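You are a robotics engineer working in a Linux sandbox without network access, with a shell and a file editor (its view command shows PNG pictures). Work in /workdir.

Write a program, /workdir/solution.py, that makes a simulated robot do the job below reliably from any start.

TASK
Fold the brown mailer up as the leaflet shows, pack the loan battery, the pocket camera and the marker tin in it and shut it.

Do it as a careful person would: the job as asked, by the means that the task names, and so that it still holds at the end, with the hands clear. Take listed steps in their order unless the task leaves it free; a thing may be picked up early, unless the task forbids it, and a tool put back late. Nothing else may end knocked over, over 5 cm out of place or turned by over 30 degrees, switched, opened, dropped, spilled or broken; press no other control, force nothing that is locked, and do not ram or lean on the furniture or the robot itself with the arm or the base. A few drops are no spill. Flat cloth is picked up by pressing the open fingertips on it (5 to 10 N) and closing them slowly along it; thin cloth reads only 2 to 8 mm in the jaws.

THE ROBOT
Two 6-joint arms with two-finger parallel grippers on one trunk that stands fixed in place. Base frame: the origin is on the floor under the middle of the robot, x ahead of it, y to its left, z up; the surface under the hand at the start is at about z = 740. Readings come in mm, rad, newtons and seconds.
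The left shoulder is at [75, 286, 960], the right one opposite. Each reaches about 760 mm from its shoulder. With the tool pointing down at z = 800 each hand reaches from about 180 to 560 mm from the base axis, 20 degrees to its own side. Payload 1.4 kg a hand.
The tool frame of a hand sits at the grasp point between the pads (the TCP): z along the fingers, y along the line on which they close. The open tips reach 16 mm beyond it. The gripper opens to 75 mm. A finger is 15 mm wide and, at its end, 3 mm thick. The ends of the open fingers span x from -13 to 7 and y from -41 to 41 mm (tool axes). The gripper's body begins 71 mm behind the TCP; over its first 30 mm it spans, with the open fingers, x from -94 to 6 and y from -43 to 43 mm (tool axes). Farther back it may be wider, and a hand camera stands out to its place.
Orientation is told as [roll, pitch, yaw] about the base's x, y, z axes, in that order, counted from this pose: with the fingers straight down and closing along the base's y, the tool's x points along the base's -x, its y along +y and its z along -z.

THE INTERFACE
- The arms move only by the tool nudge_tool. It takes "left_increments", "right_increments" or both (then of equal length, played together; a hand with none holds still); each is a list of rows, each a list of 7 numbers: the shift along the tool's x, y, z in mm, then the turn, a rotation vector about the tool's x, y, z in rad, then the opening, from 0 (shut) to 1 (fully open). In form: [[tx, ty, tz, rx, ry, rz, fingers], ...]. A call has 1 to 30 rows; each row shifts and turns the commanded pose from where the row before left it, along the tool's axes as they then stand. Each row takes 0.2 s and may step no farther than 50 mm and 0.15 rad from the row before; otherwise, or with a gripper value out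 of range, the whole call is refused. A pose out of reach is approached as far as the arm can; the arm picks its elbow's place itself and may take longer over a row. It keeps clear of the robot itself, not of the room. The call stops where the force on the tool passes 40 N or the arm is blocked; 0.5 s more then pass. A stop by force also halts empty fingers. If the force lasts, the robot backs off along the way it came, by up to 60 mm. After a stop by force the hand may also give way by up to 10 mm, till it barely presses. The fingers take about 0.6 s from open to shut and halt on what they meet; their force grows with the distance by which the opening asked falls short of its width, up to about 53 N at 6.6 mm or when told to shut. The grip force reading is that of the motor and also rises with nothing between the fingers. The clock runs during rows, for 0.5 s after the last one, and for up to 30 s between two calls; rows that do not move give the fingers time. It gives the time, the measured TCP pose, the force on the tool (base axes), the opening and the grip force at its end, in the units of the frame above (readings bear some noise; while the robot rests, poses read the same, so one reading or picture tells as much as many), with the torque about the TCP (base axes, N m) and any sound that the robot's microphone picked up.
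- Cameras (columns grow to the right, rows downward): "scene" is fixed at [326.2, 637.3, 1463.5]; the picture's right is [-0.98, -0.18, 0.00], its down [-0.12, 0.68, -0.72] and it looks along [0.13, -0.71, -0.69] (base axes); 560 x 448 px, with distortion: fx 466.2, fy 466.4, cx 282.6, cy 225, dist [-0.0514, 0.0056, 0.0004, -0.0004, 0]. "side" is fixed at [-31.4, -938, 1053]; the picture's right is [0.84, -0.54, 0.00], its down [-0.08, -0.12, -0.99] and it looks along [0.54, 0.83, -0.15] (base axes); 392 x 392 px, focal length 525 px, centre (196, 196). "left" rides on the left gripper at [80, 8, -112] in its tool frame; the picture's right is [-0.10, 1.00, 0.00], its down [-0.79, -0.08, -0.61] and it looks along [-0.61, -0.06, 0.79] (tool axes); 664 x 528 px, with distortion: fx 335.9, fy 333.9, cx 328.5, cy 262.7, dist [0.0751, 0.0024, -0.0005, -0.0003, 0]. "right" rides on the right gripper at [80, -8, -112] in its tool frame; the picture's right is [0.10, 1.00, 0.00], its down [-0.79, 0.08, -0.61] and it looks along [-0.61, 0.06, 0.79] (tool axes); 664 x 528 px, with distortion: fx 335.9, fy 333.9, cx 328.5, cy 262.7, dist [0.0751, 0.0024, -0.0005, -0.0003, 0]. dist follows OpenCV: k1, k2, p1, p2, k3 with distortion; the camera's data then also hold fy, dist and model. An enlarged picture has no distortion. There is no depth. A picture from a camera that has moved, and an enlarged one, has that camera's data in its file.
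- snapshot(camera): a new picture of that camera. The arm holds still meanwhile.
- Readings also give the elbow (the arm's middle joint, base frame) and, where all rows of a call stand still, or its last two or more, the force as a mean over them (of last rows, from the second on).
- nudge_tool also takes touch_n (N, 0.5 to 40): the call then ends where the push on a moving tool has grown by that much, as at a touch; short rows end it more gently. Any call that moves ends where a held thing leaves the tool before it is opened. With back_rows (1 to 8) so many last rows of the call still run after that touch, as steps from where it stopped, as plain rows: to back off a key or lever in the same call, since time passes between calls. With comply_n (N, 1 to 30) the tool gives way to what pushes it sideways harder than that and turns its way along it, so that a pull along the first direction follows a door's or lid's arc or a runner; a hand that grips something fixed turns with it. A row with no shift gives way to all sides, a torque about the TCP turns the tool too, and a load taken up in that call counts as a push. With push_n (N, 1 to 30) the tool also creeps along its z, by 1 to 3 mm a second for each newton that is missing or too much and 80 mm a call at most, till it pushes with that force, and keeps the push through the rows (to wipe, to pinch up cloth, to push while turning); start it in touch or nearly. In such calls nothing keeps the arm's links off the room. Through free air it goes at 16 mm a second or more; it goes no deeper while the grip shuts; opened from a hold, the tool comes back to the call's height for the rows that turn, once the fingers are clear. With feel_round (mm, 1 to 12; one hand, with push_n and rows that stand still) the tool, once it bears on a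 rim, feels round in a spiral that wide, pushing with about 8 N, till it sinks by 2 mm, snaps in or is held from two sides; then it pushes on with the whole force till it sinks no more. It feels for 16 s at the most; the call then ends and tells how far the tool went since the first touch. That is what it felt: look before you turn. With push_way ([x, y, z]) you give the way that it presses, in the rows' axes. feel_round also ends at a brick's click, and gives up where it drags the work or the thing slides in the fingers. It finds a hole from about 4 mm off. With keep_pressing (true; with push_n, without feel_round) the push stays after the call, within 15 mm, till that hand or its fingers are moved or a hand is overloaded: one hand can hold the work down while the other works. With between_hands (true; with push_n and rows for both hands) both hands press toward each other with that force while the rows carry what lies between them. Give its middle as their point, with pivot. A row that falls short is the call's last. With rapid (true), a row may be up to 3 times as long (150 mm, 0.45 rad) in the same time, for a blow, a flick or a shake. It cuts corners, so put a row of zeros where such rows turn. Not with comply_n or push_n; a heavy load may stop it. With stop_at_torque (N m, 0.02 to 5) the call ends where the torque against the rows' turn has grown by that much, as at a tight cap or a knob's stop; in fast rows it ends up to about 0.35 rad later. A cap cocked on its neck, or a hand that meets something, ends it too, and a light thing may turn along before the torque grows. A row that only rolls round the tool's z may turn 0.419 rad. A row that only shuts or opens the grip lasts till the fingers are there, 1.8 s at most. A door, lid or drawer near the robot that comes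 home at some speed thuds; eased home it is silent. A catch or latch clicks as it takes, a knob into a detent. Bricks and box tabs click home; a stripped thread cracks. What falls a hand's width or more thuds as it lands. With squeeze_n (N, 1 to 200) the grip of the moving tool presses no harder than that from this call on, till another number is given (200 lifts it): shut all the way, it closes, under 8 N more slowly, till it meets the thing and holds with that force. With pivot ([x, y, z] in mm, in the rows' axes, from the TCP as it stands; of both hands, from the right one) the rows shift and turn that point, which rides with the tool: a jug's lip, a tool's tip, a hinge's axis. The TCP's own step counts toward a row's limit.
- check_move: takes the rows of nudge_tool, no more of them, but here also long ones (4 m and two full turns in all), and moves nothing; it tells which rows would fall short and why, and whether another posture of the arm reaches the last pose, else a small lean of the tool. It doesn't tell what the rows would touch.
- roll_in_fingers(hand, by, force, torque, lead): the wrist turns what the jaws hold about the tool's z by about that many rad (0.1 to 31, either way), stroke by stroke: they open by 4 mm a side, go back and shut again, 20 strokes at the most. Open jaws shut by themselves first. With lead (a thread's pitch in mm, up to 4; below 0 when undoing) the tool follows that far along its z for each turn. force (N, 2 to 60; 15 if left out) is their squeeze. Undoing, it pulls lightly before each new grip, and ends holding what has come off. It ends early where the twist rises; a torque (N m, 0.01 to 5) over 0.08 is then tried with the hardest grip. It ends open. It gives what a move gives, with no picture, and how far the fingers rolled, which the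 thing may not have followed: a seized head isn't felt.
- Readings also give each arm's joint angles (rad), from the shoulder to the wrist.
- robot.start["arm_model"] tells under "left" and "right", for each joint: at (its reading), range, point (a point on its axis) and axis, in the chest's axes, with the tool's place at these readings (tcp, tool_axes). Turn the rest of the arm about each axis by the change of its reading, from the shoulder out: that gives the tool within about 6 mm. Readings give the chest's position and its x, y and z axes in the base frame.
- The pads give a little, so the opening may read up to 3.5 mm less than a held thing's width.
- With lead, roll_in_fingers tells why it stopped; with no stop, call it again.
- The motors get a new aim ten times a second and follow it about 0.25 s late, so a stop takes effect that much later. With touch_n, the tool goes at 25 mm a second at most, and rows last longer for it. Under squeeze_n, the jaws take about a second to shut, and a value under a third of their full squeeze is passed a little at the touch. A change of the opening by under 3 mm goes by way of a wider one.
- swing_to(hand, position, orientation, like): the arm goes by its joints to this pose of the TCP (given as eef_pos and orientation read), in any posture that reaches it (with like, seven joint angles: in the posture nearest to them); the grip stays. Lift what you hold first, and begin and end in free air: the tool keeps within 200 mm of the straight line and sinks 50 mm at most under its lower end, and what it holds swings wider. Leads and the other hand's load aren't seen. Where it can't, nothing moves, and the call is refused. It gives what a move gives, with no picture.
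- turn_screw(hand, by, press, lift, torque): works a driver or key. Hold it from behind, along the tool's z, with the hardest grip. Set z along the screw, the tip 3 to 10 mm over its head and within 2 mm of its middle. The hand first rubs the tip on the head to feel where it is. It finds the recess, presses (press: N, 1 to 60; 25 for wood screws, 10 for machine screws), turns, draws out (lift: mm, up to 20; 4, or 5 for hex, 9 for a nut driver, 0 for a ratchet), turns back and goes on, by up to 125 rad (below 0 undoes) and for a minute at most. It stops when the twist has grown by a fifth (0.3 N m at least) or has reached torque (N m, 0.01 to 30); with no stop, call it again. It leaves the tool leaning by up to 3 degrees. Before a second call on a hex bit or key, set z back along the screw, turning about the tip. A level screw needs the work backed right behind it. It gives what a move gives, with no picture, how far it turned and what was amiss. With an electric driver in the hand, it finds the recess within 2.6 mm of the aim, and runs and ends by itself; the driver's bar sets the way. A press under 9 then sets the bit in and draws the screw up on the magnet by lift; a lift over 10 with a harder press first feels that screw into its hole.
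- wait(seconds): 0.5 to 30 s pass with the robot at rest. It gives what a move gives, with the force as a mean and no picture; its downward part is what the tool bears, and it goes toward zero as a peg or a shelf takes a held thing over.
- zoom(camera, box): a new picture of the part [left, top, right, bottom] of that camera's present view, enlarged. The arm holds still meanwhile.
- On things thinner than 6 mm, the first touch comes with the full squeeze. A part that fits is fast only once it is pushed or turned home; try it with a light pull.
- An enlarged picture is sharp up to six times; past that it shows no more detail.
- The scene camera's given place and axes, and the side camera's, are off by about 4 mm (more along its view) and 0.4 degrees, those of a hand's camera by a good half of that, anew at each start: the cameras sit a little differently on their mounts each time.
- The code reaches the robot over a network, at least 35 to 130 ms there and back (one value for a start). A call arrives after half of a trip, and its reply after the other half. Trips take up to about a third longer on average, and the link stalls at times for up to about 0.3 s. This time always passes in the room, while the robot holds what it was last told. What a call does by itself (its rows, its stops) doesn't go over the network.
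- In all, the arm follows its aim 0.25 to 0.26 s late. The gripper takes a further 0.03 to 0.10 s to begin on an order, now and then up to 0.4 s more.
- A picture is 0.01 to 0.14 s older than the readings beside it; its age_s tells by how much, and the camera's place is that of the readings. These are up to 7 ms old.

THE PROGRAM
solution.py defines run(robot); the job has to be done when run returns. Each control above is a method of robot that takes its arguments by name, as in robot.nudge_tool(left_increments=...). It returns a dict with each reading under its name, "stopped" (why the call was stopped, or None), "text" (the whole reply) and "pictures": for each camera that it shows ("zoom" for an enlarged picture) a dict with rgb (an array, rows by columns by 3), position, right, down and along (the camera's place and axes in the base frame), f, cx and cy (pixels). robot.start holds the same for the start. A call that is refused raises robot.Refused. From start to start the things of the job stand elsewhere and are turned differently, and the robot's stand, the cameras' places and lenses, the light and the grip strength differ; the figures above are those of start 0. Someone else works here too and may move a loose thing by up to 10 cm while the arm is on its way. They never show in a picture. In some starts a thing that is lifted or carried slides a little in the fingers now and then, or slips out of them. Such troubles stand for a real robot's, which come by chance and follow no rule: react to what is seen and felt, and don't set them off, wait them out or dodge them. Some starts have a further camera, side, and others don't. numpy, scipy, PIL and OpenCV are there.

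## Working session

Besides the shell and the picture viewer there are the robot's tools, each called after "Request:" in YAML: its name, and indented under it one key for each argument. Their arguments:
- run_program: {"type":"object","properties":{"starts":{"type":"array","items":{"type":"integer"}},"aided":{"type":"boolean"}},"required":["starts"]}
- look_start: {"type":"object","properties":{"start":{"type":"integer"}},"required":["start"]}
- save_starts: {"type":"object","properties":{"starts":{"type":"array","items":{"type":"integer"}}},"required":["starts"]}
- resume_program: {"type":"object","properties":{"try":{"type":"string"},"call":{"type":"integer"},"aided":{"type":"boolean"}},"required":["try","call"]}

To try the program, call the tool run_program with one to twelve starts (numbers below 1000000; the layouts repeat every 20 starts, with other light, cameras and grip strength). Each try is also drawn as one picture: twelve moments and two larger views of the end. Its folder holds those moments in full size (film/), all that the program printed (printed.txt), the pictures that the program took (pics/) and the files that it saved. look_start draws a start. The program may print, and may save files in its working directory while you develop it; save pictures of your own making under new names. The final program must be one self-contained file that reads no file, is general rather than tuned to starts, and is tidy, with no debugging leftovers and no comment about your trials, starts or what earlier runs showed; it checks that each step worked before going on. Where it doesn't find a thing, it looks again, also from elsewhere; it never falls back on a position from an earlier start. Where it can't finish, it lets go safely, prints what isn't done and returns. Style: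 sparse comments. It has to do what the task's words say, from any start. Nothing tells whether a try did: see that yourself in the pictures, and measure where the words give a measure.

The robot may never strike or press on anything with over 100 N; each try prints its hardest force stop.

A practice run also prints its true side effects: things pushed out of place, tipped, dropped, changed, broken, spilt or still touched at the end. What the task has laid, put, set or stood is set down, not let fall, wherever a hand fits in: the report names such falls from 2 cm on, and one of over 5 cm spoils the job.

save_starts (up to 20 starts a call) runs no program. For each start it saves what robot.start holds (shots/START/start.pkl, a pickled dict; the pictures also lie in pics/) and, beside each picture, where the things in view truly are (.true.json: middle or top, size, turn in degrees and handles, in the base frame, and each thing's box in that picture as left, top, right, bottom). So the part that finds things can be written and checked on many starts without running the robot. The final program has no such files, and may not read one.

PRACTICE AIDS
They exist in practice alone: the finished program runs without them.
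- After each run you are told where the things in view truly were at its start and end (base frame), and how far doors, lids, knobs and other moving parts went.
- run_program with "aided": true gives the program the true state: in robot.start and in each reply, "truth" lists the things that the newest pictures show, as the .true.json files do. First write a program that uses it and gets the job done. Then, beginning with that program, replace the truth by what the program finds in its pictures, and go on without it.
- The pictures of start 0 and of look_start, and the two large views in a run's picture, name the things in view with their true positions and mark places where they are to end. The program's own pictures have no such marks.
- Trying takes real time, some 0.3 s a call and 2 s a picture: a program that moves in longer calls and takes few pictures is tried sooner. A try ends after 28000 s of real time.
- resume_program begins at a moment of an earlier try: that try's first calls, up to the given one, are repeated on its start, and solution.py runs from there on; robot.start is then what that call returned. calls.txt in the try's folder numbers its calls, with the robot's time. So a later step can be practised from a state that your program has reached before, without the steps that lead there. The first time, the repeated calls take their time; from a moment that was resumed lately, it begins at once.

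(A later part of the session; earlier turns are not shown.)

```bash
cd /workdir/dev; wc -l *.py; cat a_kin.py b_model.py
```

```text
   150 a_kin.py
    31 att.py
    77 b_model.py
     7 build.py
    56 c1.py
    27 c2.py
     8 c2b.py
    15 c3.py
    39 c4.py
    25 c5.py
   167 c_vision.py
   203 d_rig.py
   120 devtools.py
    28 dry.py
    28 e1.py
    43 e_setup.py
   144 g_bench.py
    77 geo.py
    38 h_items.py
   152 i_fold.py
    79 j_shut.py
    28 kin0.py
  1053 lib.py
    16 mont.py
    11 off.py
     4 q.py
    51 rig0.py
     9 s1.py
    18 s2.py
    10 s3.py
    17 t1.py
     9 t2.py
     8 t3.py
    14 t4.py
    21 t5.py
    24 x1.py
    31 x2.py
    63 x3.py
    34 x4.py
    15 x5.py
    17 x6.py
    17 x7.py
    15 x8.py
  2999 total
import numpy as np
import cv2
from scipy.optimize import least_squares
from scipy.spatial.transform import Rotation

HANDS = ('left', 'right')
SIDE = {'left': 1, 'right': -1}
TABLE = 740.0
UP = np.array([0.0, 0.0, 1.0])
DOWN_AXES = np.diag([-1.0, 1.0, -1.0])
JOINT_ZERO = np.array([0, 0, 1, 1, 1, 0]) * np.pi / 2
STIFFNESS = np.array([80.0, 80, 80, 10, 10, 10])
JOINT_LOW = np.array([-2.583, -1.535, 0.035, -1.535, 0.035, -2.059])
JOINT_HIGH = np.array([3.019, 2.059, 3.054, 1.535, 3.106, 2.059])


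# ---------------------------------------------------------------- geometry

def vec(*a):
    return np.array(a, float)


def unit(v):
    v = np.asarray(v, float)
    return v / np.linalg.norm(v)


def rot(v):
    return cv2.Rodrigues(np.asarray(v, float).reshape(3))[0]


def rotvec(R):
    return Rotation.from_matrix(R).as_rotvec()


def pose(R=None, p=None):
    T = np.eye(4)
    if R is not None:
        T[:3, :3] = R
    if p is not None:
        T[:3, 3] = p
    return T


def inv(T):
    return pose(T[:3, :3].T, -T[:3, :3].T @ T[:3, 3])


def apply(T, p):
    return np.asarray(p, float) @ T[:3, :3].T + T[:3, 3]


def about(point, turn):
    R = rot(turn)
    return pose(R, point - R @ np.asarray(point, float))


def nudged(x):
    return pose(rot(x[3:6]), x[:3])


def difference(T):
    return np.r_[T[:3, 3], cv2.Rodrigues(T[:3, :3])[0].ravel()]


def shifted(T, d):
    return pose(T[:3, :3], T[:3, 3] + d)


def planar(x, y, yaw, z=TABLE):
    return pose(rot([0, 0, yaw]), [x, y, z])


def yaw_of(T):
    return float(np.arctan2(T[1, 0], T[0, 0]))


def wrap(a):
    return (a + np.pi) % (2 * np.pi) - np.pi


def blend(A, B, t):
    return pose(A[:3, :3] @ rot(t * rotvec(A[:3, :3].T @ B[:3, :3])), A[:3, 3] + t * (B[:3, 3] - A[:3, 3]))


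def gap(A, B):
    return np.linalg.norm(A[:3, 3] - B[:3, 3]), np.linalg.norm(rotvec(A[:3, :3].T @ B[:3, :3]))


# ---------------------------------------------------------------- arm kinematics

def joint_axes(hand):
    s = SIDE[hand]
    return np.array([[0, 0, -s], [0, 1, 0], [0, 1, 0], [0, 1, 0], [s, 0, 0], [0, 0, s]], float)


def chain(hand, q, base=np.zeros(6), longer=(0, 0)):
    """Frames of the six joints and of the tool."""
    offsets = ([0, 0, 0], [20, 0, 0], [0, 0, 264 + longer[0]], [245 + longer[1], 0, 60], [0, 0, -74], [0, 0, 0])
    T, frames = shifted(nudged(base), [60, 300 * SIDE[hand], 960]), []
    for offset, turn in zip(offsets, joint_axes(hand) * (q - JOINT_ZERO)[:, None]):
        T = T @ pose(rot(turn), offset)
        frames.append(T)
    return frames + [T @ pose(DOWN_AXES, [-44, 0, -166.3])]


def forward(hand, q):
    return chain(hand, q)[-1]


def jacobian(hand, q, point):
    """How a point of the tool moves with each joint, in mm a radian."""
    frames = chain(hand, q)
    at = apply(frames[-1], point)
    return np.column_stack([np.cross(F[:3, :3] @ axis, at - F[:3, 3]) for F, axis in zip(frames, joint_axes(hand))])


def weight_torques(q):
    """Rough torques of the arm's own weight, in N m."""
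    forearm, wrist = q[1] + q[2] - np.pi / 2, q[1] + q[2] + q[3] - np.pi
    hand = -1.3 * np.sin(wrist) + 0.1 * np.cos(wrist)
    elbow = hand + 4.7 * np.cos(forearm) + 1.3 * np.sin(forearm)
    return vec(0, elbow + 7.8 * np.sin(q[1]), elbow, hand, -0.55 * np.cos(wrist) * (q[4] - np.pi / 2), 0)


def inverse(hand, T):
    """Joint angles for a tool pose, and their least distance from a limit (below 0: out of reach)."""
    s = SIDE[hand]
    w = apply(T, [-44, 0, -166.3]) - [60, 300 * s, 960]
    heading = np.arctan2(w[1], w[0])
    R = rot([0, 0, -heading]) @ T[:3, :3] @ DOWN_AXES
    side = -np.arcsin(np.clip(R[1, 2], -1, 1))
    pitch = np.arctan2(R[0, 2], R[2, 2])
    roll = np.arctan2(R[1, 0], R[1, 1])
    r, h = np.hypot(w[0], w[1]) - 20 + 74 * np.sin(pitch), w[2] + 74 * np.cos(pitch)
    a, b, d = 264.0, np.hypot(245, 60), np.hypot(r, h)
    bend = np.arccos(np.clip((d * d - a * a - b * b) / (2 * a * b), -1, 1))
    q1 = np.arctan2(r, h) - np.arctan2(b * np.sin(bend), a + b * np.cos(bend))
    q2 = bend + np.arctan2(60, 245)
    q = vec(-s * heading, q1, q2, wrap(pitch - q1 - q2 + np.pi), np.pi / 2 + s * side, s * roll)
    return q, min((q - JOINT_LOW).min(), (JOINT_HIGH - q).min(), (a + b - 4 - d) / 100)


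def joints_of(reply, hand):
    return np.delete(np.array(reply[hand + '_joint angles'], float), 2)


def reading_of(reply, hand):
    return pose(Rotation.from_euler('xyz', reply[hand + '_orientation']).as_matrix() @ DOWN_AXES,
                reply[hand + '_eef_pos'])


# ---------------------------------------------------------------- the mailer
# Mailer frame: origin on the table under the middle of the base, u along the front wall, v toward the lid.
# A panel on the +u side is named with '+', its mirror image with '-'.

CARD = 1.6


def symmetric(half):
    return half + [(-u, v) for u, v in half[::-1]]


def make_panels():
    ear = [(93.4, 53.2), (136, 53.2), (140.5, 58), (140.5, 85), (116, 99.5), (93.4, 101)]
    middle = {
        'base': (None, (0, 0), (1, 0), symmetric([(95.7, -51), (95.7, 51)])),
        'front': ('base', (0, -51), (-1, 0), symmetric([(5, -93), (9, -96.5), (10.5, -102.7), (93.4, -102.7), (93.4, -51)])),
        'back': ('base', (0, 51), (1, 0), symmetric([(93.4, 51), (93.4, 102.8)])),
        'lid': ('back', (0, 102.8), (1, 0), symmetric([(87.4, 102.8), (87.4, 202.2)])),
        'tuck': ('lid', (0, 202.2), (1, 0), symmetric([(83.3, 202.2), (83.3, 231), (81, 239), (74, 246.5), (65, 248.9)]))}
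    sides = {
        'front ear': ('front', 93.4, [(u, -v) for u, v in ear[::-1]]),
        'back ear': ('back', 93.4, ear),
        'outer': ('base', 95.7, [(95.7, -51.6), (147.7, -51.6), (147.7, 51.6), (95.7, 51.6)]),
        'top': ('outer', 147.7, [(147.7, -48.7), (152.6, -48.5), (152.6, 48.5), (147.7, 48.7)]),
        'inner': ('top', 152.6, [(152.6, -48.5), (203.3, -45.4), (203.3, 45.4), (152.6, 48.5)]),
        'wing': ('lid', 87.4, [(87.4, 104), (96, 106), (107, 113), (116, 123), (124, 134), (131.4, 147), (131.4, 182),
                               (87.4, 197.6)])}
    panels = {name: (parent, vec(*at, CARD / 2), vec(*axis, 0), np.array(outline, float))
              for name, (parent, at, axis, outline) in middle.items()}
    for s, mark in ((1, '+'), (-1, '-')):
        for name, (parent, u, outline) in sides.items():
            panels[name + mark] = (parent + mark if parent in sides else parent, vec(s * u, 0, CARD / 2), vec(0, -s, 0),
                                   (np.array(outline, float) * [s, 1])[::s])
    return panels


PANELS = make_panels()


def panel_frames(angles):
    """Where each panel lies in the mailer frame, given the crease angles in degrees."""
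    frames = {}
    for name, (parent, at, axis, _) in PANELS.items():
        frames[name] = np.eye(4) if parent is None else frames[parent] @ about(at, axis * np.radians(angles.get(name, 0)))
    return frames


def edge_samples(outline, step):
    points, normals = [], []
    for a, b in zip(outline, np.roll(outline, -1, 0)):
        length = np.linalg.norm(b - a)
        if length > 8:
            d = (b - a) / length
            n = max(1, int((length - 5) / step))
            for t in 2.5 + (np.arange(n) + 0.5) / n * (length - 5):
                points.append([*(a + d * t), 0])
                normals.append([d[1], -d[0], 0])
    return np.array(points), np.array(normals)


def inside(outline, p):
    a, b = outline[:, None], np.roll(outline, -1, 0)[:, None]
    rise = b[..., 1] - a[..., 1]
    cross = a[..., 0] + (p[:, 1] - a[..., 1]) * (b[..., 0] - a[..., 0]) / np.where(rise == 0, 1e-9, rise)
    return (((a[..., 1] > p[:, 1]) != (b[..., 1] > p[:, 1])) & (p[:, 0] < cross)).sum(0) % 2 == 1


def blank_rim():
    parts = [edge_samples(panel[3], 5) for panel in PANELS.values()]
    points, normals = (np.vstack(x) for x in zip(*parts))
    free = ~np.any([inside(panel[3], points + k * normals) for panel in PANELS.values() for k in (1, 6)], 0)
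    return points[free] + [0, 0, CARD], normals[free]


RIM, RIM_NORMALS = blank_rim()
```

```bash
cd /workdir/dev; cat d_rig.py e_setup.py
```

```text
# ---------------------------------------------------------------- the two arms

class Unfinished(Exception):
    pass


# An arm's errors: joint offsets, tool, base, link lengths, sag under its weight, play in the first joint.
ERROR_SPREAD = np.r_[[0.02, 0.02, 0.02, 0.05, 0.05, 0.05], [1.5] * 3, [0.004] * 3, [5, 5, 3, 0.008, 0.008, 1e-4], [1.5] * 2,
                     [0.001, 0.002, 0.004, 0.004], 0.001]
ERROR_USUAL = np.r_[np.zeros(6), -1, np.zeros(13), [0.0005, 0.002, 0.004, 0.001], -0.0015]
TIP = vec(0, 0, 15.6)
FREE = np.zeros(3)


class Arm:
    """One arm's command and its calibration. Poses are true poses in the base frame unless named otherwise."""
    contact = TIP

    def __init__(self, hand, start):
        self.hand = hand
        self.command = reading_of(start, hand)
        self.mount = inv(self.command) @ View(start['pictures'][hand]).given
        self.error = ERROR_USUAL.copy()
        self.slack = np.radians([0.15, 0.4, 0.38, 0.3, 0.28, 0.25])
        self.lead = np.zeros(6)
        self.trim = np.zeros(6)
        self.aim = self.q = joints_of(start, hand)
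        self.grip = 1.0
        self.push = np.zeros(3)

    def true(self, q, error=None, way=0.0):
        e = self.error if error is None else error
        sag = np.r_[e[24] * way, e[20:24] * (weight_torques(q) - [0, 9, 4, 0, 0, 0])[1:5], 0]
        return chain(self.hand, q + e[:6] + sag, e[12:18], e[18:20])[-1] @ nudged(e[6:12])

    def solve(self, T):
        """Joint readings for a pose, and their margin to the limits."""
        q = inverse(self.hand, T)[0] - self.error[:6]
        for _ in range(3):
            q, margin = inverse(self.hand, T @ inv(self.true(q)) @ forward(self.hand, q))
        return q, margin

    @property
    def way(self):
        return self.lead[0] / self.slack[0]

    @property
    def pose(self):
        return self.true(self.q, way=self.way)

    @property
    def target(self):
        return self.true(self.aim)

    def row(self, T, grip, push):
        """The nudge row to a pose. Each joint's aim leads by its friction, and by what the push at the tips needs."""
        q = self.solve(T)[0]
        self.lead = np.clip(self.lead + 2 * (q - self.aim), -self.slack, self.slack)
        give = push @ jacobian(self.hand, q, self.contact) / 1000 / STIFFNESS
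        command = forward(self.hand, np.clip(q + self.lead + self.trim + give, JOINT_LOW, JOINT_HIGH))
        step = inv(self.command) @ command
        shift, turn = step[:3, 3], rotvec(step[:3, :3])
        share = min(1.0, 49 / (np.linalg.norm(shift) + 1e-9), 0.148 / (np.linalg.norm(turn) + 1e-9))
        self.command = self.command @ pose(rot(share * turn), share * shift)
        self.aim, self.grip, self.push = q, grip, push
        return [float(x) for x in (*(share * shift), *(share * turn), np.clip(grip, 0, 1))]


class Rig:
    def __init__(self, robot):
        self.robot = robot
        self.reply = robot.start
        self.arms = {hand: Arm(hand, robot.start) for hand in HANDS}
        self.gains = {}
        self.sightings = []
        self.sounds = []

    def __getitem__(self, hand):
        return self.arms[hand]

    def read(self, reply):
        self.reply = reply
        for hand, arm in self.arms.items():
            arm.q = (joints_of(reply, hand) + inverse(hand, reading_of(reply, hand))[0]) / 2

    def play(self, paths, **options):
        """Runs lists of (pose, opening, push), one a row; False if the robot stopped on the way."""
        count = max(len(path) for path in paths.values())
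        for first in range(0, count, 30):
            rows = {hand + '_increments': [self[hand].row(*path[min(i, len(path) - 1)])
                                           for i in range(first, min(count, first + 30))]
                    for hand, path in paths.items()}
            self.read(self.robot.nudge_tool(**rows, **options))
            if self.reply['stopped']:
                print('stopped:', self.reply['stopped'])
                for hand, arm in self.arms.items():
                    arm.command, arm.aim = reading_of(self.reply, hand), arm.q
                    arm.lead, arm.push = np.zeros(6), FREE
                return False
        return True

    def line(self, hand, *stops, step=25, turn=0.11):
        """Straight legs through the stops. A stop is a pose, an opening, a push, or a tuple of those."""
        arm = self[hand]
        now, path = [arm.grip, arm.push, arm.target], []
        for stop in stops:
            new = list(now)
            for part in stop if isinstance(stop, tuple) else (stop,):
                new[np.ndim(part)] = part
            distance, angle = gap(now[2], new[2])
            n = int(np.ceil(max(distance / step, angle / turn, abs(new[0] - now[0]) * 3, np.linalg.norm(new[1] - now[1]) / 4, 0.5)))
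            path += [(blend(now[2], new[2], t), now[0] + (new[0] - now[0]) * t, now[1] + (new[1] - now[1]) * t)
                     for t in np.arange(1, n + 1) / n]
            now = new
        return path

    def sweep(self, hand, goal, grip=None, start=None):
        """A path that is straight in the joint angles."""
        arm = self[hand]
        a, b = arm.aim if start is None else arm.solve(start)[0], arm.solve(goal)[0]
        fine = [arm.true(q) for q in np.linspace(a, b, 9)]
        steps = np.array([gap(A, B) for A, B in zip(fine, fine[1:])])
        n = int(np.ceil(8 * (steps / [38, 0.125]).max() + 0.01))
        return [(arm.true(q), arm.grip if grip is None else grip, FREE) for q in np.linspace(a, b, n + 1)[1:]]

    def move(self, hand, *stops, **pace):
        return self.play({hand: self.line(hand, *stops, **pace)})

    def force(self, hand):
        return np.array(self.reply[hand + '_contact_force'], float)

    def width(self, hand):
        return self.reply[hand + '_grip_width']

    def look(self, camera, box=None):
        if box is None:
            picture = self.robot.snapshot(camera=camera)['pictures'][camera]
        else:
            picture = self.robot.zoom(camera=camera, box=[float(x) for x in box])['pictures']['zoom']
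        place = self[camera].pose @ self[camera].mount if camera in HANDS else None
        if camera not in self.gains:
            self.gains[camera] = colour_gains(View(picture))
        view = View(picture, place, self.gains[camera])
        view.camera = camera
        view.hands = {hand: (arm.pose, self.width(hand)) for hand, arm in self.arms.items()}
        return view

    def calibrate(self, places, spreads):
        """Fits the arms' errors and the blank's places to all sightings; returns the places."""
        n = len(ERROR_SPREAD)
        noise = np.diag(np.r_[np.full(3, 0.4), np.full(3, 0.0015)] ** 2)

        def place(index, y):
            return places[index] @ planar(*(y * spreads[index] * [1, 1, 0.002]), 0)

        def miss(sighting, y):
            hand, q, way, index, seen, _ = sighting
            camera = self[hand].true(q, ERROR_USUAL + y[:n] * ERROR_SPREAD, way) @ self[hand].mount
            return difference(inv(camera) @ place(index, y[n:]) @ inv(seen))
        x = np.r_[np.concatenate([(self[hand].error - ERROR_USUAL) / ERROR_SPREAD for hand in HANDS]), np.zeros(3 * len(places))]
        for turn in range(5):
            normal, slope, sizes = np.eye(len(x)), x.copy(), []
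            for sighting in self.sightings:
                own = np.r_[HANDS.index(sighting[0]) * n + np.arange(n), 2 * n + 3 * sighting[3] + np.arange(3)]
                r = miss(sighting, x[own])
                J = np.column_stack([miss(sighting, x[own] + d) - r for d in 0.01 * np.eye(n + 3)]) / 0.01
                weight = np.linalg.inv(sighting[5] + noise)
                sizes.append(np.sqrt(r @ weight @ r / 6))
                weight /= 1 + (sizes[-1] / 3) ** 2 if turn > 1 else 1
                normal[np.ix_(own, own)] += J.T @ weight @ J
                slope[own] += J.T @ weight @ r
            x -= np.linalg.solve(normal, slope)
        for hand, y in zip(HANDS, x[:2 * n].reshape(2, n)):
            self[hand].error = ERROR_USUAL + y * ERROR_SPREAD
        self.misfit = float(np.median(sizes))
        return [place(i, y) for i, y in enumerate(x[2 * n:].reshape(-1, 3))]

    def learn_friction(self, hand, samples):
        """Takes the joints' friction and the command's offset from (lead, lag) pairs of free moves."""
        arm = self[hand]
        ways, lags = (np.array(x) for x in zip(*samples))
        for j in range(6):
            A = np.column_stack([ways[:, j], np.ones(len(ways))])
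            more, offset = np.linalg.solve(A.T @ A + np.diag([1.5, 0.5]), A.T @ lags[:, j])
            arm.slack[j] = np.clip(arm.slack[j] + more, 0.001, 0.02)
            arm.trim[j] += offset


def tool_axes(z, x):
    z = unit(z)
    x = unit(np.asarray(x, float) - z * np.dot(x, z))
    return np.column_stack([x, np.cross(z, x), z])


def leaning(heading, lean, twist=0.0):
    """Tool axes, in degrees: the fingers lean toward a heading; untwisted, the camera trails that heading."""
    return rot([0, 0, np.radians(heading)]) @ rot([0, -np.radians(lean), 0]) @ rot([0, 0, np.radians(twist)]) @ DOWN_AXES


def parked(hand):
    return pose(leaning(0, 0), [290, 330 * SIDE[hand], 960])


# ---------------------------------------------------------------- finding the blank

def viewpoint(rig, hand, spot, distance, lean, twist):
    """A pose from which the hand camera has a spot in the free part of its picture."""
    shoulder = vec(60, 300 * SIDE[hand], 0)
    heading = np.degrees(np.arctan2(*(spot - shoulder)[1::-1]))
    for more in range(0, 45, 5):
        R = leaning(heading, lean + more, twist)
        T = pose(R, spot - distance * R @ unit([-0.36, 0, 1]) - R @ rig[hand].mount[:3, 3])
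        if rig[hand].solve(T)[1] > 0.12 and T[2, 3] > TABLE + 65 and apply(T, rig[hand].mount[:3, 3])[0] > 205:
            return T
    return None


def survey(rig):
    """Finds the blank, and calibrates both arms and their cameras on it."""
    rig.play({hand: rig.sweep(hand, parked(hand), 1.0) for hand in HANDS})
    blank, share = find_blank([rig.look('scene')])
    if share < 0.5:
        raise Unfinished('the mailer was not found')
    for hand in HANDS:
        arm, views, lags = rig[hand], [], []
        for distance, lean, twist in ((300, 0, 0), (260, 10, 70), (260, 30, 20), (240, 25, -60), (250, 5, -85), (230, 10, 0)):
            spot = apply(blank, [0, 25, 0])
            T = viewpoint(rig, hand, spot, distance, lean, twist)
            if T is not None:
                rig.play({hand: rig.sweep(hand, T) + [(T, 1.0, FREE)]})
                views.append((arm.q, arm.way, rig.look(hand)))
                lags.append((arm.lead / arm.slack, arm.aim - arm.q))
        rig.play({hand: rig.sweep(hand, parked(hand))})
        mount = fit_mount([view for *_, view in views], arm.mount)
        if mount is None:
            raise Unfinished('the fingers do not show in the hand camera')
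        arm.mount = mount
        rig.learn_friction(hand, lags)
        for q, way, view in views:
            view.place = arm.true(q) @ mount
            seen = fit_blank(view, blank)
            if seen is not None:
                rig.sightings.append((hand, q, way, 0, *seen))
    return rig.calibrate([blank], [6.0])[0]
```

```bash
cd /workdir/dev; cat g_bench.py h_items.py
```

```text
# ---------------------------------------------------------------- working at the mailer
# Side s is +1 for the right hand, which works at +u, and -1 for the left. Moves are written for the right hand
# and mirrored for the left. An attitude is (heading, lean, twist) in degrees; heading 0 points along v, 90 along -u.

HAND = {1: 'right', -1: 'left'}


def way(angle):
    return vec(np.cos(np.radians(angle)), np.sin(np.radians(angle)))


def shut_fingers():
    """Points on the outside of the shut fingers, in the tool frame."""
    z = np.r_[15.6, 14, np.arange(12, -58, -2.0)]
    back = np.interp(-z, [-15.6, -12, 10, 40, 58], [-6, -10, -32, -62, -90])
    half = np.interp(-z, [-15.6, -12, 10, 40, 58], [2.4, 3.8, 7.7, 20, 30])
    return np.vstack([np.column_stack([6 + t * (back - 6), s * half, z]) for t in np.linspace(0, 1, 6) for s in (1, -1)])


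FINGERS = shut_fingers()
MARK = {1: '+', -1: '-'}


class Bench:
    def __init__(self, rig, place):
        self.rig, self.place = rig, place
        self.angles = {}

    def tip(self, s, point, attitude, contact=TIP):
        heading, lean, twist, outward = (*attitude, 0)[:4]
        R = self.place[:3, :3] @ rot([0, s * np.radians(outward), 0]) @ leaning(90 + s * heading, lean, s * twist)
        return pose(R, apply(self.place, np.multiply(point, [s, 1, 1])) - R @ np.multiply(contact, [1, s, 1]))

    def behind(self, s, panel, angles, spot, attitude, force=0.0, fixed='base', face=-1):
        """The pose and push with which the shut fingers bear on a panel's outer face, their tip behind a spot of it."""
        frames = panel_frames(angles)
        F = self.place @ inv(frames[fixed]) @ frames[panel]
        T = self.tip(s, (0, 0, 0), attitude)
        T = shifted(T, apply(F, [s * spot[0], spot[1], CARD / 2]) - apply(T, TIP))
        points = apply(inv(F) @ T, FINGERS)
        depth = (-face * (points[inside(PANELS[panel][3], points), 2] - CARD / 2)).max() + CARD / 2
        return shifted(T, face * depth * F[:3, 2]), -face * force * F[:3, 2]

    def push(self, s, *force):
        return self.place[:3, :3] @ np.multiply(force, [s, 1, 1])

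    def reached(self, s, contact=TIP):
        return apply(inv(self.place) @ self.rig[HAND[s]].pose, np.multiply(contact, [1, s, 1])) * [s, 1, 1]

    def go(self, s, *stops, **pace):
        return self.rig.move(HAND[s], *stops, **pace)

    def bring(self, s, T, grip=None, above=30, clear=110):
        """Takes a hand over the top to a pose; it travels at the given height above the table at least."""
        rig, hand = self.rig, HAND[s]
        now, over = rig[hand].target, shifted(T, above * UP)
        up, down = (shifted(X, max(0, TABLE + clear - X[2, 3]) * UP) for X in (now, over))
        rig.play({hand: rig.line(hand, FREE, up) + rig.sweep(hand, down, grip, up)
                  + [(X, rig[hand].grip if grip is None else grip, FREE) for X in between(down, over, 25) + between(over, T, 12)]})

    def hold(self, s, spot, attitude=(50, 36, 0), force=14, clear=110):
        """Presses the card down with the shut fingers."""
        self.bring(s, self.tip(s, (*spot, CARD + 1.0), attitude, (4, 0, 15.6)), 0.0, 15, clear)
        self.go(s, -force * UP)

    def rest(self, s):
        self.bring(s, self.tip(s, (235, -60, 170), (55, 15, 0)), 1.0, 0, 150)


def between(A, B, step):
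    n = int(np.ceil(gap(A, B)[0] / step))
    return [blend(A, B, (i + 1) / n) for i in range(n)]


def heading_to(hand, p):
    return np.degrees(np.arctan2(p[1] - 300 * SIDE[hand], p[0] - 60))


def distance_to(hand, p):
    return np.hypot(p[0] - 60, p[1] - 300 * SIDE[hand])


# ---------------------------------------------------------------- sliding the blank

BLANK_MIDDLE = vec(0, 50, 0)
DRAG_SPOTS = [vec(s * u, v, CARD) for s in (1, -1) for u, v in ((178, 0), (122, 0), (60, -77), (115, -72), (115, 75), (105, 165), (50, 222))]


def on_the_way(start, goal, t):
    """The blank's pose part of the way to a goal, turning about its middle."""
    a, b = apply(start, BLANK_MIDDLE), apply(goal, BLANK_MIDDLE)
    yaw = yaw_of(start) + t * wrap(yaw_of(goal) - yaw_of(start))
    return planar(*(a + t * (b - a))[:2], yaw) @ pose(p=-BLANK_MIDDLE)


def drag_pose(hand, p):
    R = leaning(heading_to(hand, p), np.clip((distance_to(hand, p) - 215) / 6, 0, 38))
    return pose(R, p - R @ [4, 0, 15.6])


def drag_room(left, right, edge):
    """How much room two pressing fingertips have to spare, in mm."""
    return min(left[1] - right[1] - 130, np.linalg.norm(left - right) - 220, left[0] - edge - 25, right[0] - edge - 25,
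               *(min(575 - distance_to(h, p), distance_to(h, p) - 235, p[0] - 235) for h, p in zip(HANDS, (left, right))))


def plan_drag(start, goal, edge):
    """The two spots that carry the blank farthest toward the goal, and the share of the way."""
    shares, best = np.linspace(0, 1, 21), (0, 0, None)
    tracks = [[apply(on_the_way(start, goal, t), spot) for t in shares] for spot in DRAG_SPOTS]
    for a, left in zip(DRAG_SPOTS, tracks):
        for b, right in zip(DRAG_SPOTS, tracks):
            room = np.minimum.accumulate([drag_room(p, q, edge) for p, q in zip(left, right)])
            if room[0] > 0:
                last = (room > 0).sum() - 1
                best = max(best, (shares[last], min(room[last], 40) + np.linalg.norm(a - b) / 5, (a, b)), key=lambda x: x[:2])
    return best[2], best[0]


def drag(bench, goal, edge, press=6.0, friction=0.5):
    rig, start = bench.rig, bench.place
    spots, share = plan_drag(start, goal, edge)
    if not share:
        raise Unfinished('the blank cannot be reached with both hands')
    tracks = {hand: [apply(on_the_way(start, goal, t), spot) for t in np.linspace(0, share, 41)] for hand, spot in zip(HANDS, spots)}
    length = max(np.linalg.norm(np.diff(track, axis=0), axis=1).sum() for track in tracks.values())
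    first = {hand: drag_pose(hand, tracks[hand][0]) for hand in HANDS}
    rig.play({hand: rig.sweep(hand, shifted(first[hand], 70 * UP), 0.0) for hand in HANDS})
    rig.play({hand: rig.line(hand, shifted(first[hand], 15 * UP), first[hand], -press * UP, step=14) for hand in HANDS})
    shares = np.linspace(0, share, int(length / 9) + 3)
    paths = {}
    for hand, spot in zip(HANDS, spots):
        track = np.array([apply(on_the_way(start, goal, t), spot) for t in shares])
        steps = np.diff(track, axis=0)
        pulls = steps / np.maximum(np.linalg.norm(steps, axis=1), 2)[:, None] * friction * press
        paths[hand] = [(drag_pose(hand, p), 0.0, pull - press * UP) for p, pull in zip(track[1:], pulls)]
        paths[hand].append(paths[hand][-1])
    rig.play(paths)
    ends = [apply(rig[hand].pose, [4, 0, 15.6]) for hand in HANDS]
    print('drag', spots, share, [e - tracks[h][-1] for h, e in zip(HANDS, ends)])
    rig.play({hand: rig.line(hand, (drag_pose(hand, p), FREE), shifted(drag_pose(hand, p), 70 * UP)) for hand, p in zip(HANDS, ends)})
    bench.place = on_the_way(start, goal, share)


# ---------------------------------------------------------------- the three things
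# A thing's frame: origin on the table under its middle, x along its length; it is gripped across its width.

THINGS = {'battery': (70, 40, 26), 'camera': (54, 36, 28), 'tin': (46, 46, 24)}
PACKING_LEAN = 33


def grasp_pose(place, turn, lean, height=9.0):
    R = leaning(np.degrees(yaw_of(place)) + turn, lean)
    return pose(R, place[:3, 3] + (height + 6 * np.sin(np.radians(lean)) + 6) * UP - R @ [0, 0, 9])


def grasp_turns(name, any_way):
    return range(0, 360, 15) if name == 'tin' else range(0, 360, 90 if name == 'camera' and any_way else 180)


def reach_margin(rig, hand, T):
    wrist = apply(T, [-44, 0, -166])
    return min(*(rig[hand].solve(shifted(T, z * UP))[1] for z in (0, 70)), (wrist[0] - 190) / 200,
               (apply(T, rig[hand].mount[:3, 3])[0] - 195) / 200)


def take(bench, s, name, T, across):
    rig, hand = bench.rig, HAND[s]
    bench.bring(s, T, min(1.0, (across + 30) / 75), 45, 130)
    rig.play({hand: [(T, 0.0, FREE)] * 6}, squeeze_n=25)
    bench.go(s, shifted(T, 60 * UP), step=15)
    return abs(rig.width(hand) - across) < 6


def put(bench, s, T, spare=10, clear=110):
    rig, hand = bench.rig, HAND[s]
    bench.bring(s, T, None, 25, clear)
    bench.go(s, -1.5 * UP)
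    bench.go(s, (rig.width(hand) + 2 * spare) / 75, FREE)
    bench.go(s, shifted(T, 70 * UP))
```

```bash
cd /workdir/dev; cat i_fold.py j_shut.py
```

```text
# ---------------------------------------------------------------- folding

def catch_flap(bench, s):
    """Pushes on a side flap's edge and carries it up by friction, till the crease of the wall top gives."""
    def at(angle, radius):
        out, up = way(angle)
        return bench.tip(s, (95.7 + radius * out, 22, radius * up), (0, 0, 0))

    def press(angle, along, lift=0.0):
        out, up = way(angle)
        return bench.push(s, -along * out - lift * up, 0, lift * out - along * up)
    bench.bring(s, at(0, 114), 0.0, 12)
    bench.go(s, -2 * UP, (at(0, 108.5), press(0, 4.2, -2)), step=12)
    bench.go(s, *[(at(a, r + 1), press(a, 2, 0.3)) for a, r in ((5, 106), (10, 105), (15, 104), (22, 102), (30, 98), (40, 92))], step=3)
    bench.go(s, (at(25, 112), FREE), at(25, 135), step=10)


LID_ATTITUDE = (78, 76, -90)


def prop_up(bench, s):
    """One hand tilts the blank by its raised flap, so that the other can slip its fingers under the lid."""
    rig, hand = bench.rig, HAND[s]
    pinch = bench.tip(s, (174, 0, 27), (90, 45, -90))

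    def tilted(angle, lift):
        return shifted(about(apply(pinch, TIP), bench.place[:3, 0] * np.radians(angle)) @ pinch, lift * UP)
    bench.bring(s, pinch @ pose(p=[0, 0, -35]), 0.8, 10)
    bench.go(s, pinch, step=12)
    rig.play({hand: [(pinch, 0.0, FREE)] * 5}, squeeze_n=50)
    show(bench, 'pinched %.1f' % rig.width(hand))
    bench.bring(-s, bench.tip(-s, (150, 150, 32), LID_ATTITUDE), 0.0, 25, 60)
    bench.go(s, tilted(22, 50), step=6, turn=0.04)
    show(bench, 'lifted')
    bench.go(-s, bench.tip(-s, (55, 155, 32), LID_ATTITUDE), step=12)
    bench.go(s, tilted(10, 12), step=6, turn=0.04)
    bench.go(s, 0.7, tilted(10, 12) @ pose(p=[0, 0, -45]), step=12)
    show(bench, 'propped')


def by_lid(bench, s, crease, angles, force=0.5):
    bench.go(s, *[bench.behind(s, 'lid', {crease: a}, (55, 155), LID_ATTITUDE, force, 'front' if crease == 'front' else 'base')
                  for a in angles], step=14)


def swing(bench, s, panel, spot, keys, force=0.0, step=8):
    """Follows a panel round its crease with the shut fingers. Keys are (angle, heading, lean, twist)."""
    keys = np.array(keys, float)
    stops = []
    for a, b in zip(keys, keys[1:]):
        for angle, *attitude in np.linspace(a, b, int(np.ceil(abs(b - a).max() / 8)) + 1)[1:]:
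            stops.append(bench.behind(s, panel + (MARK[s] if panel + '+' in PANELS else ''),
                                      {**bench.angles, panel + (MARK[s] if panel + '+' in PANELS else ''): angle}, spot, attitude, force))
    return bench.go(s, *stops, step=step)


EAR_KEYS = {'front': ((-18, 70, 42, -30), (60, 70, 52, -80), (110, 75, 57, -90), (148, 80, 60, -90)),
            'back': ((-18, 95, 48, -90), (45, 75, 50, -90), (100, 58, 57, -90), (148, 50, 58, -90))}


def fold_ear(bench, s, wall):
    panel, keys = wall + ' ear', EAR_KEYS[wall]
    spot = (127, 66 if wall == 'back' else -66)
    first = bench.behind(s, panel + MARK[s], {**bench.angles, panel + MARK[s]: keys[0][0]}, spot, keys[0][1:])[0]
    bench.bring(s, shifted(first, bench.push(s, 45, 0, 8)), 0.0, 20, 70)
    bench.go(s, first, step=12)
    swing(bench, s, panel, spot, keys, 0.4)
    show(bench, panel + ' over')
    bench.rig.robot.wait(seconds=8)
    swing(bench, s, panel, spot, (keys[3], keys[2], (80, *keys[2][1:])))
    bench.angles[panel + MARK[s]] = 85
    bench.go(s, shifted(bench.rig[HAND[s]].target, bench.push(s, 55, 0, 25)))
    show(bench, panel + ' done')


def carry_front(bench, s, u, start, attitude=(45, 38, 45)):
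    """Takes the front wall up by its edge, then over by its face."""
    T = bench.tip(s, (u, 0, 0), attitude)
    points = apply(inv(bench.place) @ T, FINGERS)
    rise = min(17.0, 51.7 * way(start)[1] - 6)
    ahead = points[abs(points[:, 2] - rise) < 2, 1].max()

    def at(angle, radius, press=0.0, lift=0.0):
        out, up = way(angle)
        return (bench.tip(s, (u, -51 - radius * out - ahead, radius * up - rise), attitude),
                bench.push(s, 0, press * out + lift * up, lift * out - press * up))
    bench.bring(s, at(start - 2, 68)[0], 0.0, 20)
    bench.go(s, at(start, 51.7, 1.2, 0.2), *[at(a, 51.7, 0.8, 1.2) for a in np.arange(start + 8, 71, 8)], step=6)
    show(bench, 'front edge')
    swing(bench, s, 'front', (u, -103 + rise), ((70, *attitude), (140, *attitude)), 1.6)
    swing(bench, s, 'front', (u, -103 + rise), ((140, *attitude), (168, *attitude)), 5)
    show(bench, 'front over')
    bench.rig.robot.wait(seconds=15)
    show(bench, 'front over')
    swing(bench, s, 'front', (u, -92), ((160, *attitude), (70, *attitude)), 0, 14)


def on_side(outer, rolled, radius, off=0.0):
    """A point at some distance along the inner wall and off its outer face, and that face's normal."""
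    F = panel_frames({'outer+': outer, 'top+': min(rolled, 90), 'inner+': max(rolled - 90, 0)})['inner+']
    return apply(F, [152.6 + radius, -8, CARD / 2 - off]), -F[:3, 2]


def astride(outward):
    return 0, 35, 0, outward


def raise_side(bench, s):
    """Pinches the inner wall and pulls the outer wall up by it."""
    rig, hand = bench.rig, HAND[s]

    def at(outer, rolled):
        return bench.tip(s, on_side(outer, rolled, 32)[0], astride(90 - outer - rolled))
    bench.bring(s, at(0, 45) @ pose(p=[0, 0, -35]), 0.7, 10)
    bench.go(s, at(0, 45), step=12)
    rig.play({hand: [(at(0, 45), 0.0, FREE)] * 5}, squeeze_n=40)
    show(bench, 'pinched %.1f' % rig.width(hand))
    bench.go(s, *[at(a, 45 - a * 0.4) for a in range(10, 91, 10)], step=8)
    show(bench, 'raised')
    bench.go(s, at(70, 15), at(55, 20), step=10)
    bench.go(s, 0.5, at(55, 20) @ pose(p=[0, 0, -45]))


def roll_side(bench, s, keys):
    """The leading finger rolls the inner wall over, the other comes down outside, and the jaws shut on both."""
    rig, hand = bench.rig, HAND[s]
    bench.go(s, *[rolling(bench, s, *k) for k in keys], step=7)
    show(bench, 'over')
    bench.go(s, rolling(bench, s, 90, 62, 8, 16), step=7)
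    bench.go(s, *[rolling(bench, s, 90, *k, 1.8) for k in ((75, 8, 16), (90, 8, 15), (105, 7, 14), (120, 6, 12))], step=6)
    show(bench, 'astride', hand)
    bench.go(s, *[rolling(bench, s, 90, *k, 1.8) for k in ((133, 5, 9), (146, 3, 6), (158, 2, 4))], step=6)
    show(bench, 'down', hand)
    shut = bench.tip(s, (93.5, -5, 19), astride(0))
    rig.play({hand: rig.line(hand, (shut, 0.12, FREE), step=3) + [(shut, 0.0, FREE)] * 8}, squeeze_n=50)
    show(bench, 'shut %.1f %s' % (rig.width(hand), bench.reached(s)), hand)
    for pull in (0, 6, 10):
        if rig.width(hand) > 8:
            rig.play({hand: [(shut, 0.0, pull * UP)] * 8})
            show(bench, 'shut %.1f %s' % (rig.width(hand), bench.reached(s)), hand)
    rig.play({hand: [(shut, 0.0, -f * UP) for f in (0, 0, 0, 4, 8, 11, 14, 16, 18, 18)]}, squeeze_n=8)
    show(bench, 'down %.1f %s' % (rig.width(hand), bench.reached(s)), hand)
    bench.go(s, (bench.tip(s, (93.5, -5, bench.reached(s)[2]), astride(0)), FREE))


def rolling(bench, s, outer, rolled, outward, spare=None, force=1.2):
    point, normal = on_side(outer, rolled, 36, 1.5 if spare else 3.5)
    width = 0 if spare is None else max(0, (96.5 + spare - point[0]) / way(outward)[0])
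    return (bench.tip(s, point, astride(outward), (0, width / 2 + 1.2, 15.6)), width / 75,
            bench.push(s, *(-force * normal - [0.4, 0, 0])))


# ---------------------------------------------------------------- packing and shutting

def clamp(bench, s):
    """Holds the box by a finished side wall."""
    T = bench.tip(s, (93.3, -8, 32), (0, 40, 0))
    bench.bring(s, T, 0.35, 40)
    bench.rig.play({HAND[s]: [(T, 0.0, FREE)] * 5 + [(T, 0.0, -f * UP) for f in (4, 8)]}, squeeze_n=25)


def unclamp(bench, s):
    T = bench.rig[HAND[s]].target
    bench.go(s, FREE, 0.3, shifted(T, bench.push(s, 0, -12, 55)))


def fold_tuck(bench, s):
    """Pinches the tuck flap by its corner and turns it forward."""
    rig, hand = bench.rig, HAND[s]

    def at(angle):
        F = bench.place @ panel_frames({**bench.angles, 'lid': -0.12 * angle, 'tuck': angle})['tuck']
        R = F[:3, :3] @ tool_axes([-s * 0.94, -0.34, 0], [0, -1, 0])
        return pose(R, apply(F, [s * 62, 220, CARD / 2]) - R @ TIP)
    bench.bring(s, at(0) @ pose(p=[0, 0, -45]), 0.7, 0)
    bench.go(s, at(0), step=15)
    rig.play({hand: [(at(0), 0.0, FREE)] * 6}, squeeze_n=40)
    show(bench, 'tuck pinched %.1f' % rig.width(hand))
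    bench.go(s, *[at(a) for a in range(10, 101, 10)])
    show(bench, 'tuck over')
    rig.robot.wait(seconds=8)
    bench.go(s, *[at(a) for a in range(90, 49, -10)])
    bench.go(s, 0.2, at(50) @ pose(p=[0, 0, -60]))
    bench.angles['tuck'] = 55
    show(bench, 'tuck done')


WING_KEYS = (-20, 85, 58, -90), (40, 68, 58, -90), (90, 42, 60, -90), (135, 30, 62, -90)


def fold_wing(bench, s):
    spot = (114, 137)
    first = bench.behind(s, 'wing' + MARK[s], {**bench.angles, 'wing' + MARK[s]: WING_KEYS[0][0]}, spot, WING_KEYS[0][1:])[0]
    bench.bring(s, shifted(first, bench.push(s, 45, 0, 8)), 0.0, 10)
    bench.go(s, first, step=12)
    swing(bench, s, 'wing', spot, WING_KEYS, 0.9)
    show(bench, 'wing over')
    bench.rig.robot.wait(seconds=4)
    swing(bench, s, 'wing', spot, (WING_KEYS[3], WING_KEYS[2], (65, *WING_KEYS[2][1:])))
    bench.angles['wing' + MARK[s]] = 78
    bench.go(s, shifted(bench.rig[HAND[s]].target, bench.push(s, 45, -15, 20)))
    show(bench, 'wing done')


def shut_lid(bench, s):
    """One hand steers the tuck flap in behind the front wall while the other lowers the lid."""
    rig = bench.rig

    def on_tuck(lid, tuck, lean, force):
        return bench.behind(s, 'tuck', {**bench.angles, 'lid': lid, 'tuck': tuck}, (25, 229), (45, lean, 45), force)

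    def on_lid(lid, force, v=150):
        return bench.behind(-s, 'lid', {**bench.angles, 'lid': lid}, (50, v), (np.interp(lid, (20, 70), (66, 80)), np.interp(lid, (10, 70), (70, 52)), -90), force)
    bench.bring(s, on_tuck(0, 40, 20, 0)[0], 0.0, 25, 225)
    bench.go(s, *[on_tuck(*k) for k in ((0, 55, 20, 1), (2, 70, 27, 2.5), (5, 85, 35, 3), (10, 100, 42, 3.2), (15, 112, 47, 3.4), (20, 122, 50, 3.4))], step=5)
    show(bench, 'tuck in')
    bench.bring(-s, shifted(on_lid(5, 0)[0], bench.push(-s, 100, 0, 0)), 0.0, 0)
    bench.go(-s, on_lid(5, 0), on_lid(20, 0.5), step=14)
    for lids in (range(25, 56, 5), range(59, 82, 4)):
        rows = [(on_tuck(a, np.interp(a, (20, 60, 80), (122, 116, 108)), np.interp(a, (20, 50), (50, 58)), 2.6), on_lid(a, 2.2)) for a in lids]
        rig.play({HAND[s]: rig.line(HAND[s], *[r[0] for r in rows], step=20), HAND[-s]: rig.line(HAND[-s], *[r[1] for r in rows], step=20)})
        show(bench, 'lid %d' % lids[-1])
    bench.go(s, FREE, shifted(rig[HAND[s]].target, bench.push(s, 20, -35, 25)))
    show(bench, 'tuck free')
    bench.go(-s, *[on_lid(a, f) for a, f in ((88, 4), (94, 7), (97, 10))], step=3)
    show(bench, 'pressed')
    rig.robot.wait(seconds=15)
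    bench.go(-s, FREE, shifted(rig[HAND[-s]].target, 40 * UP))
    show(bench, 'free')
```

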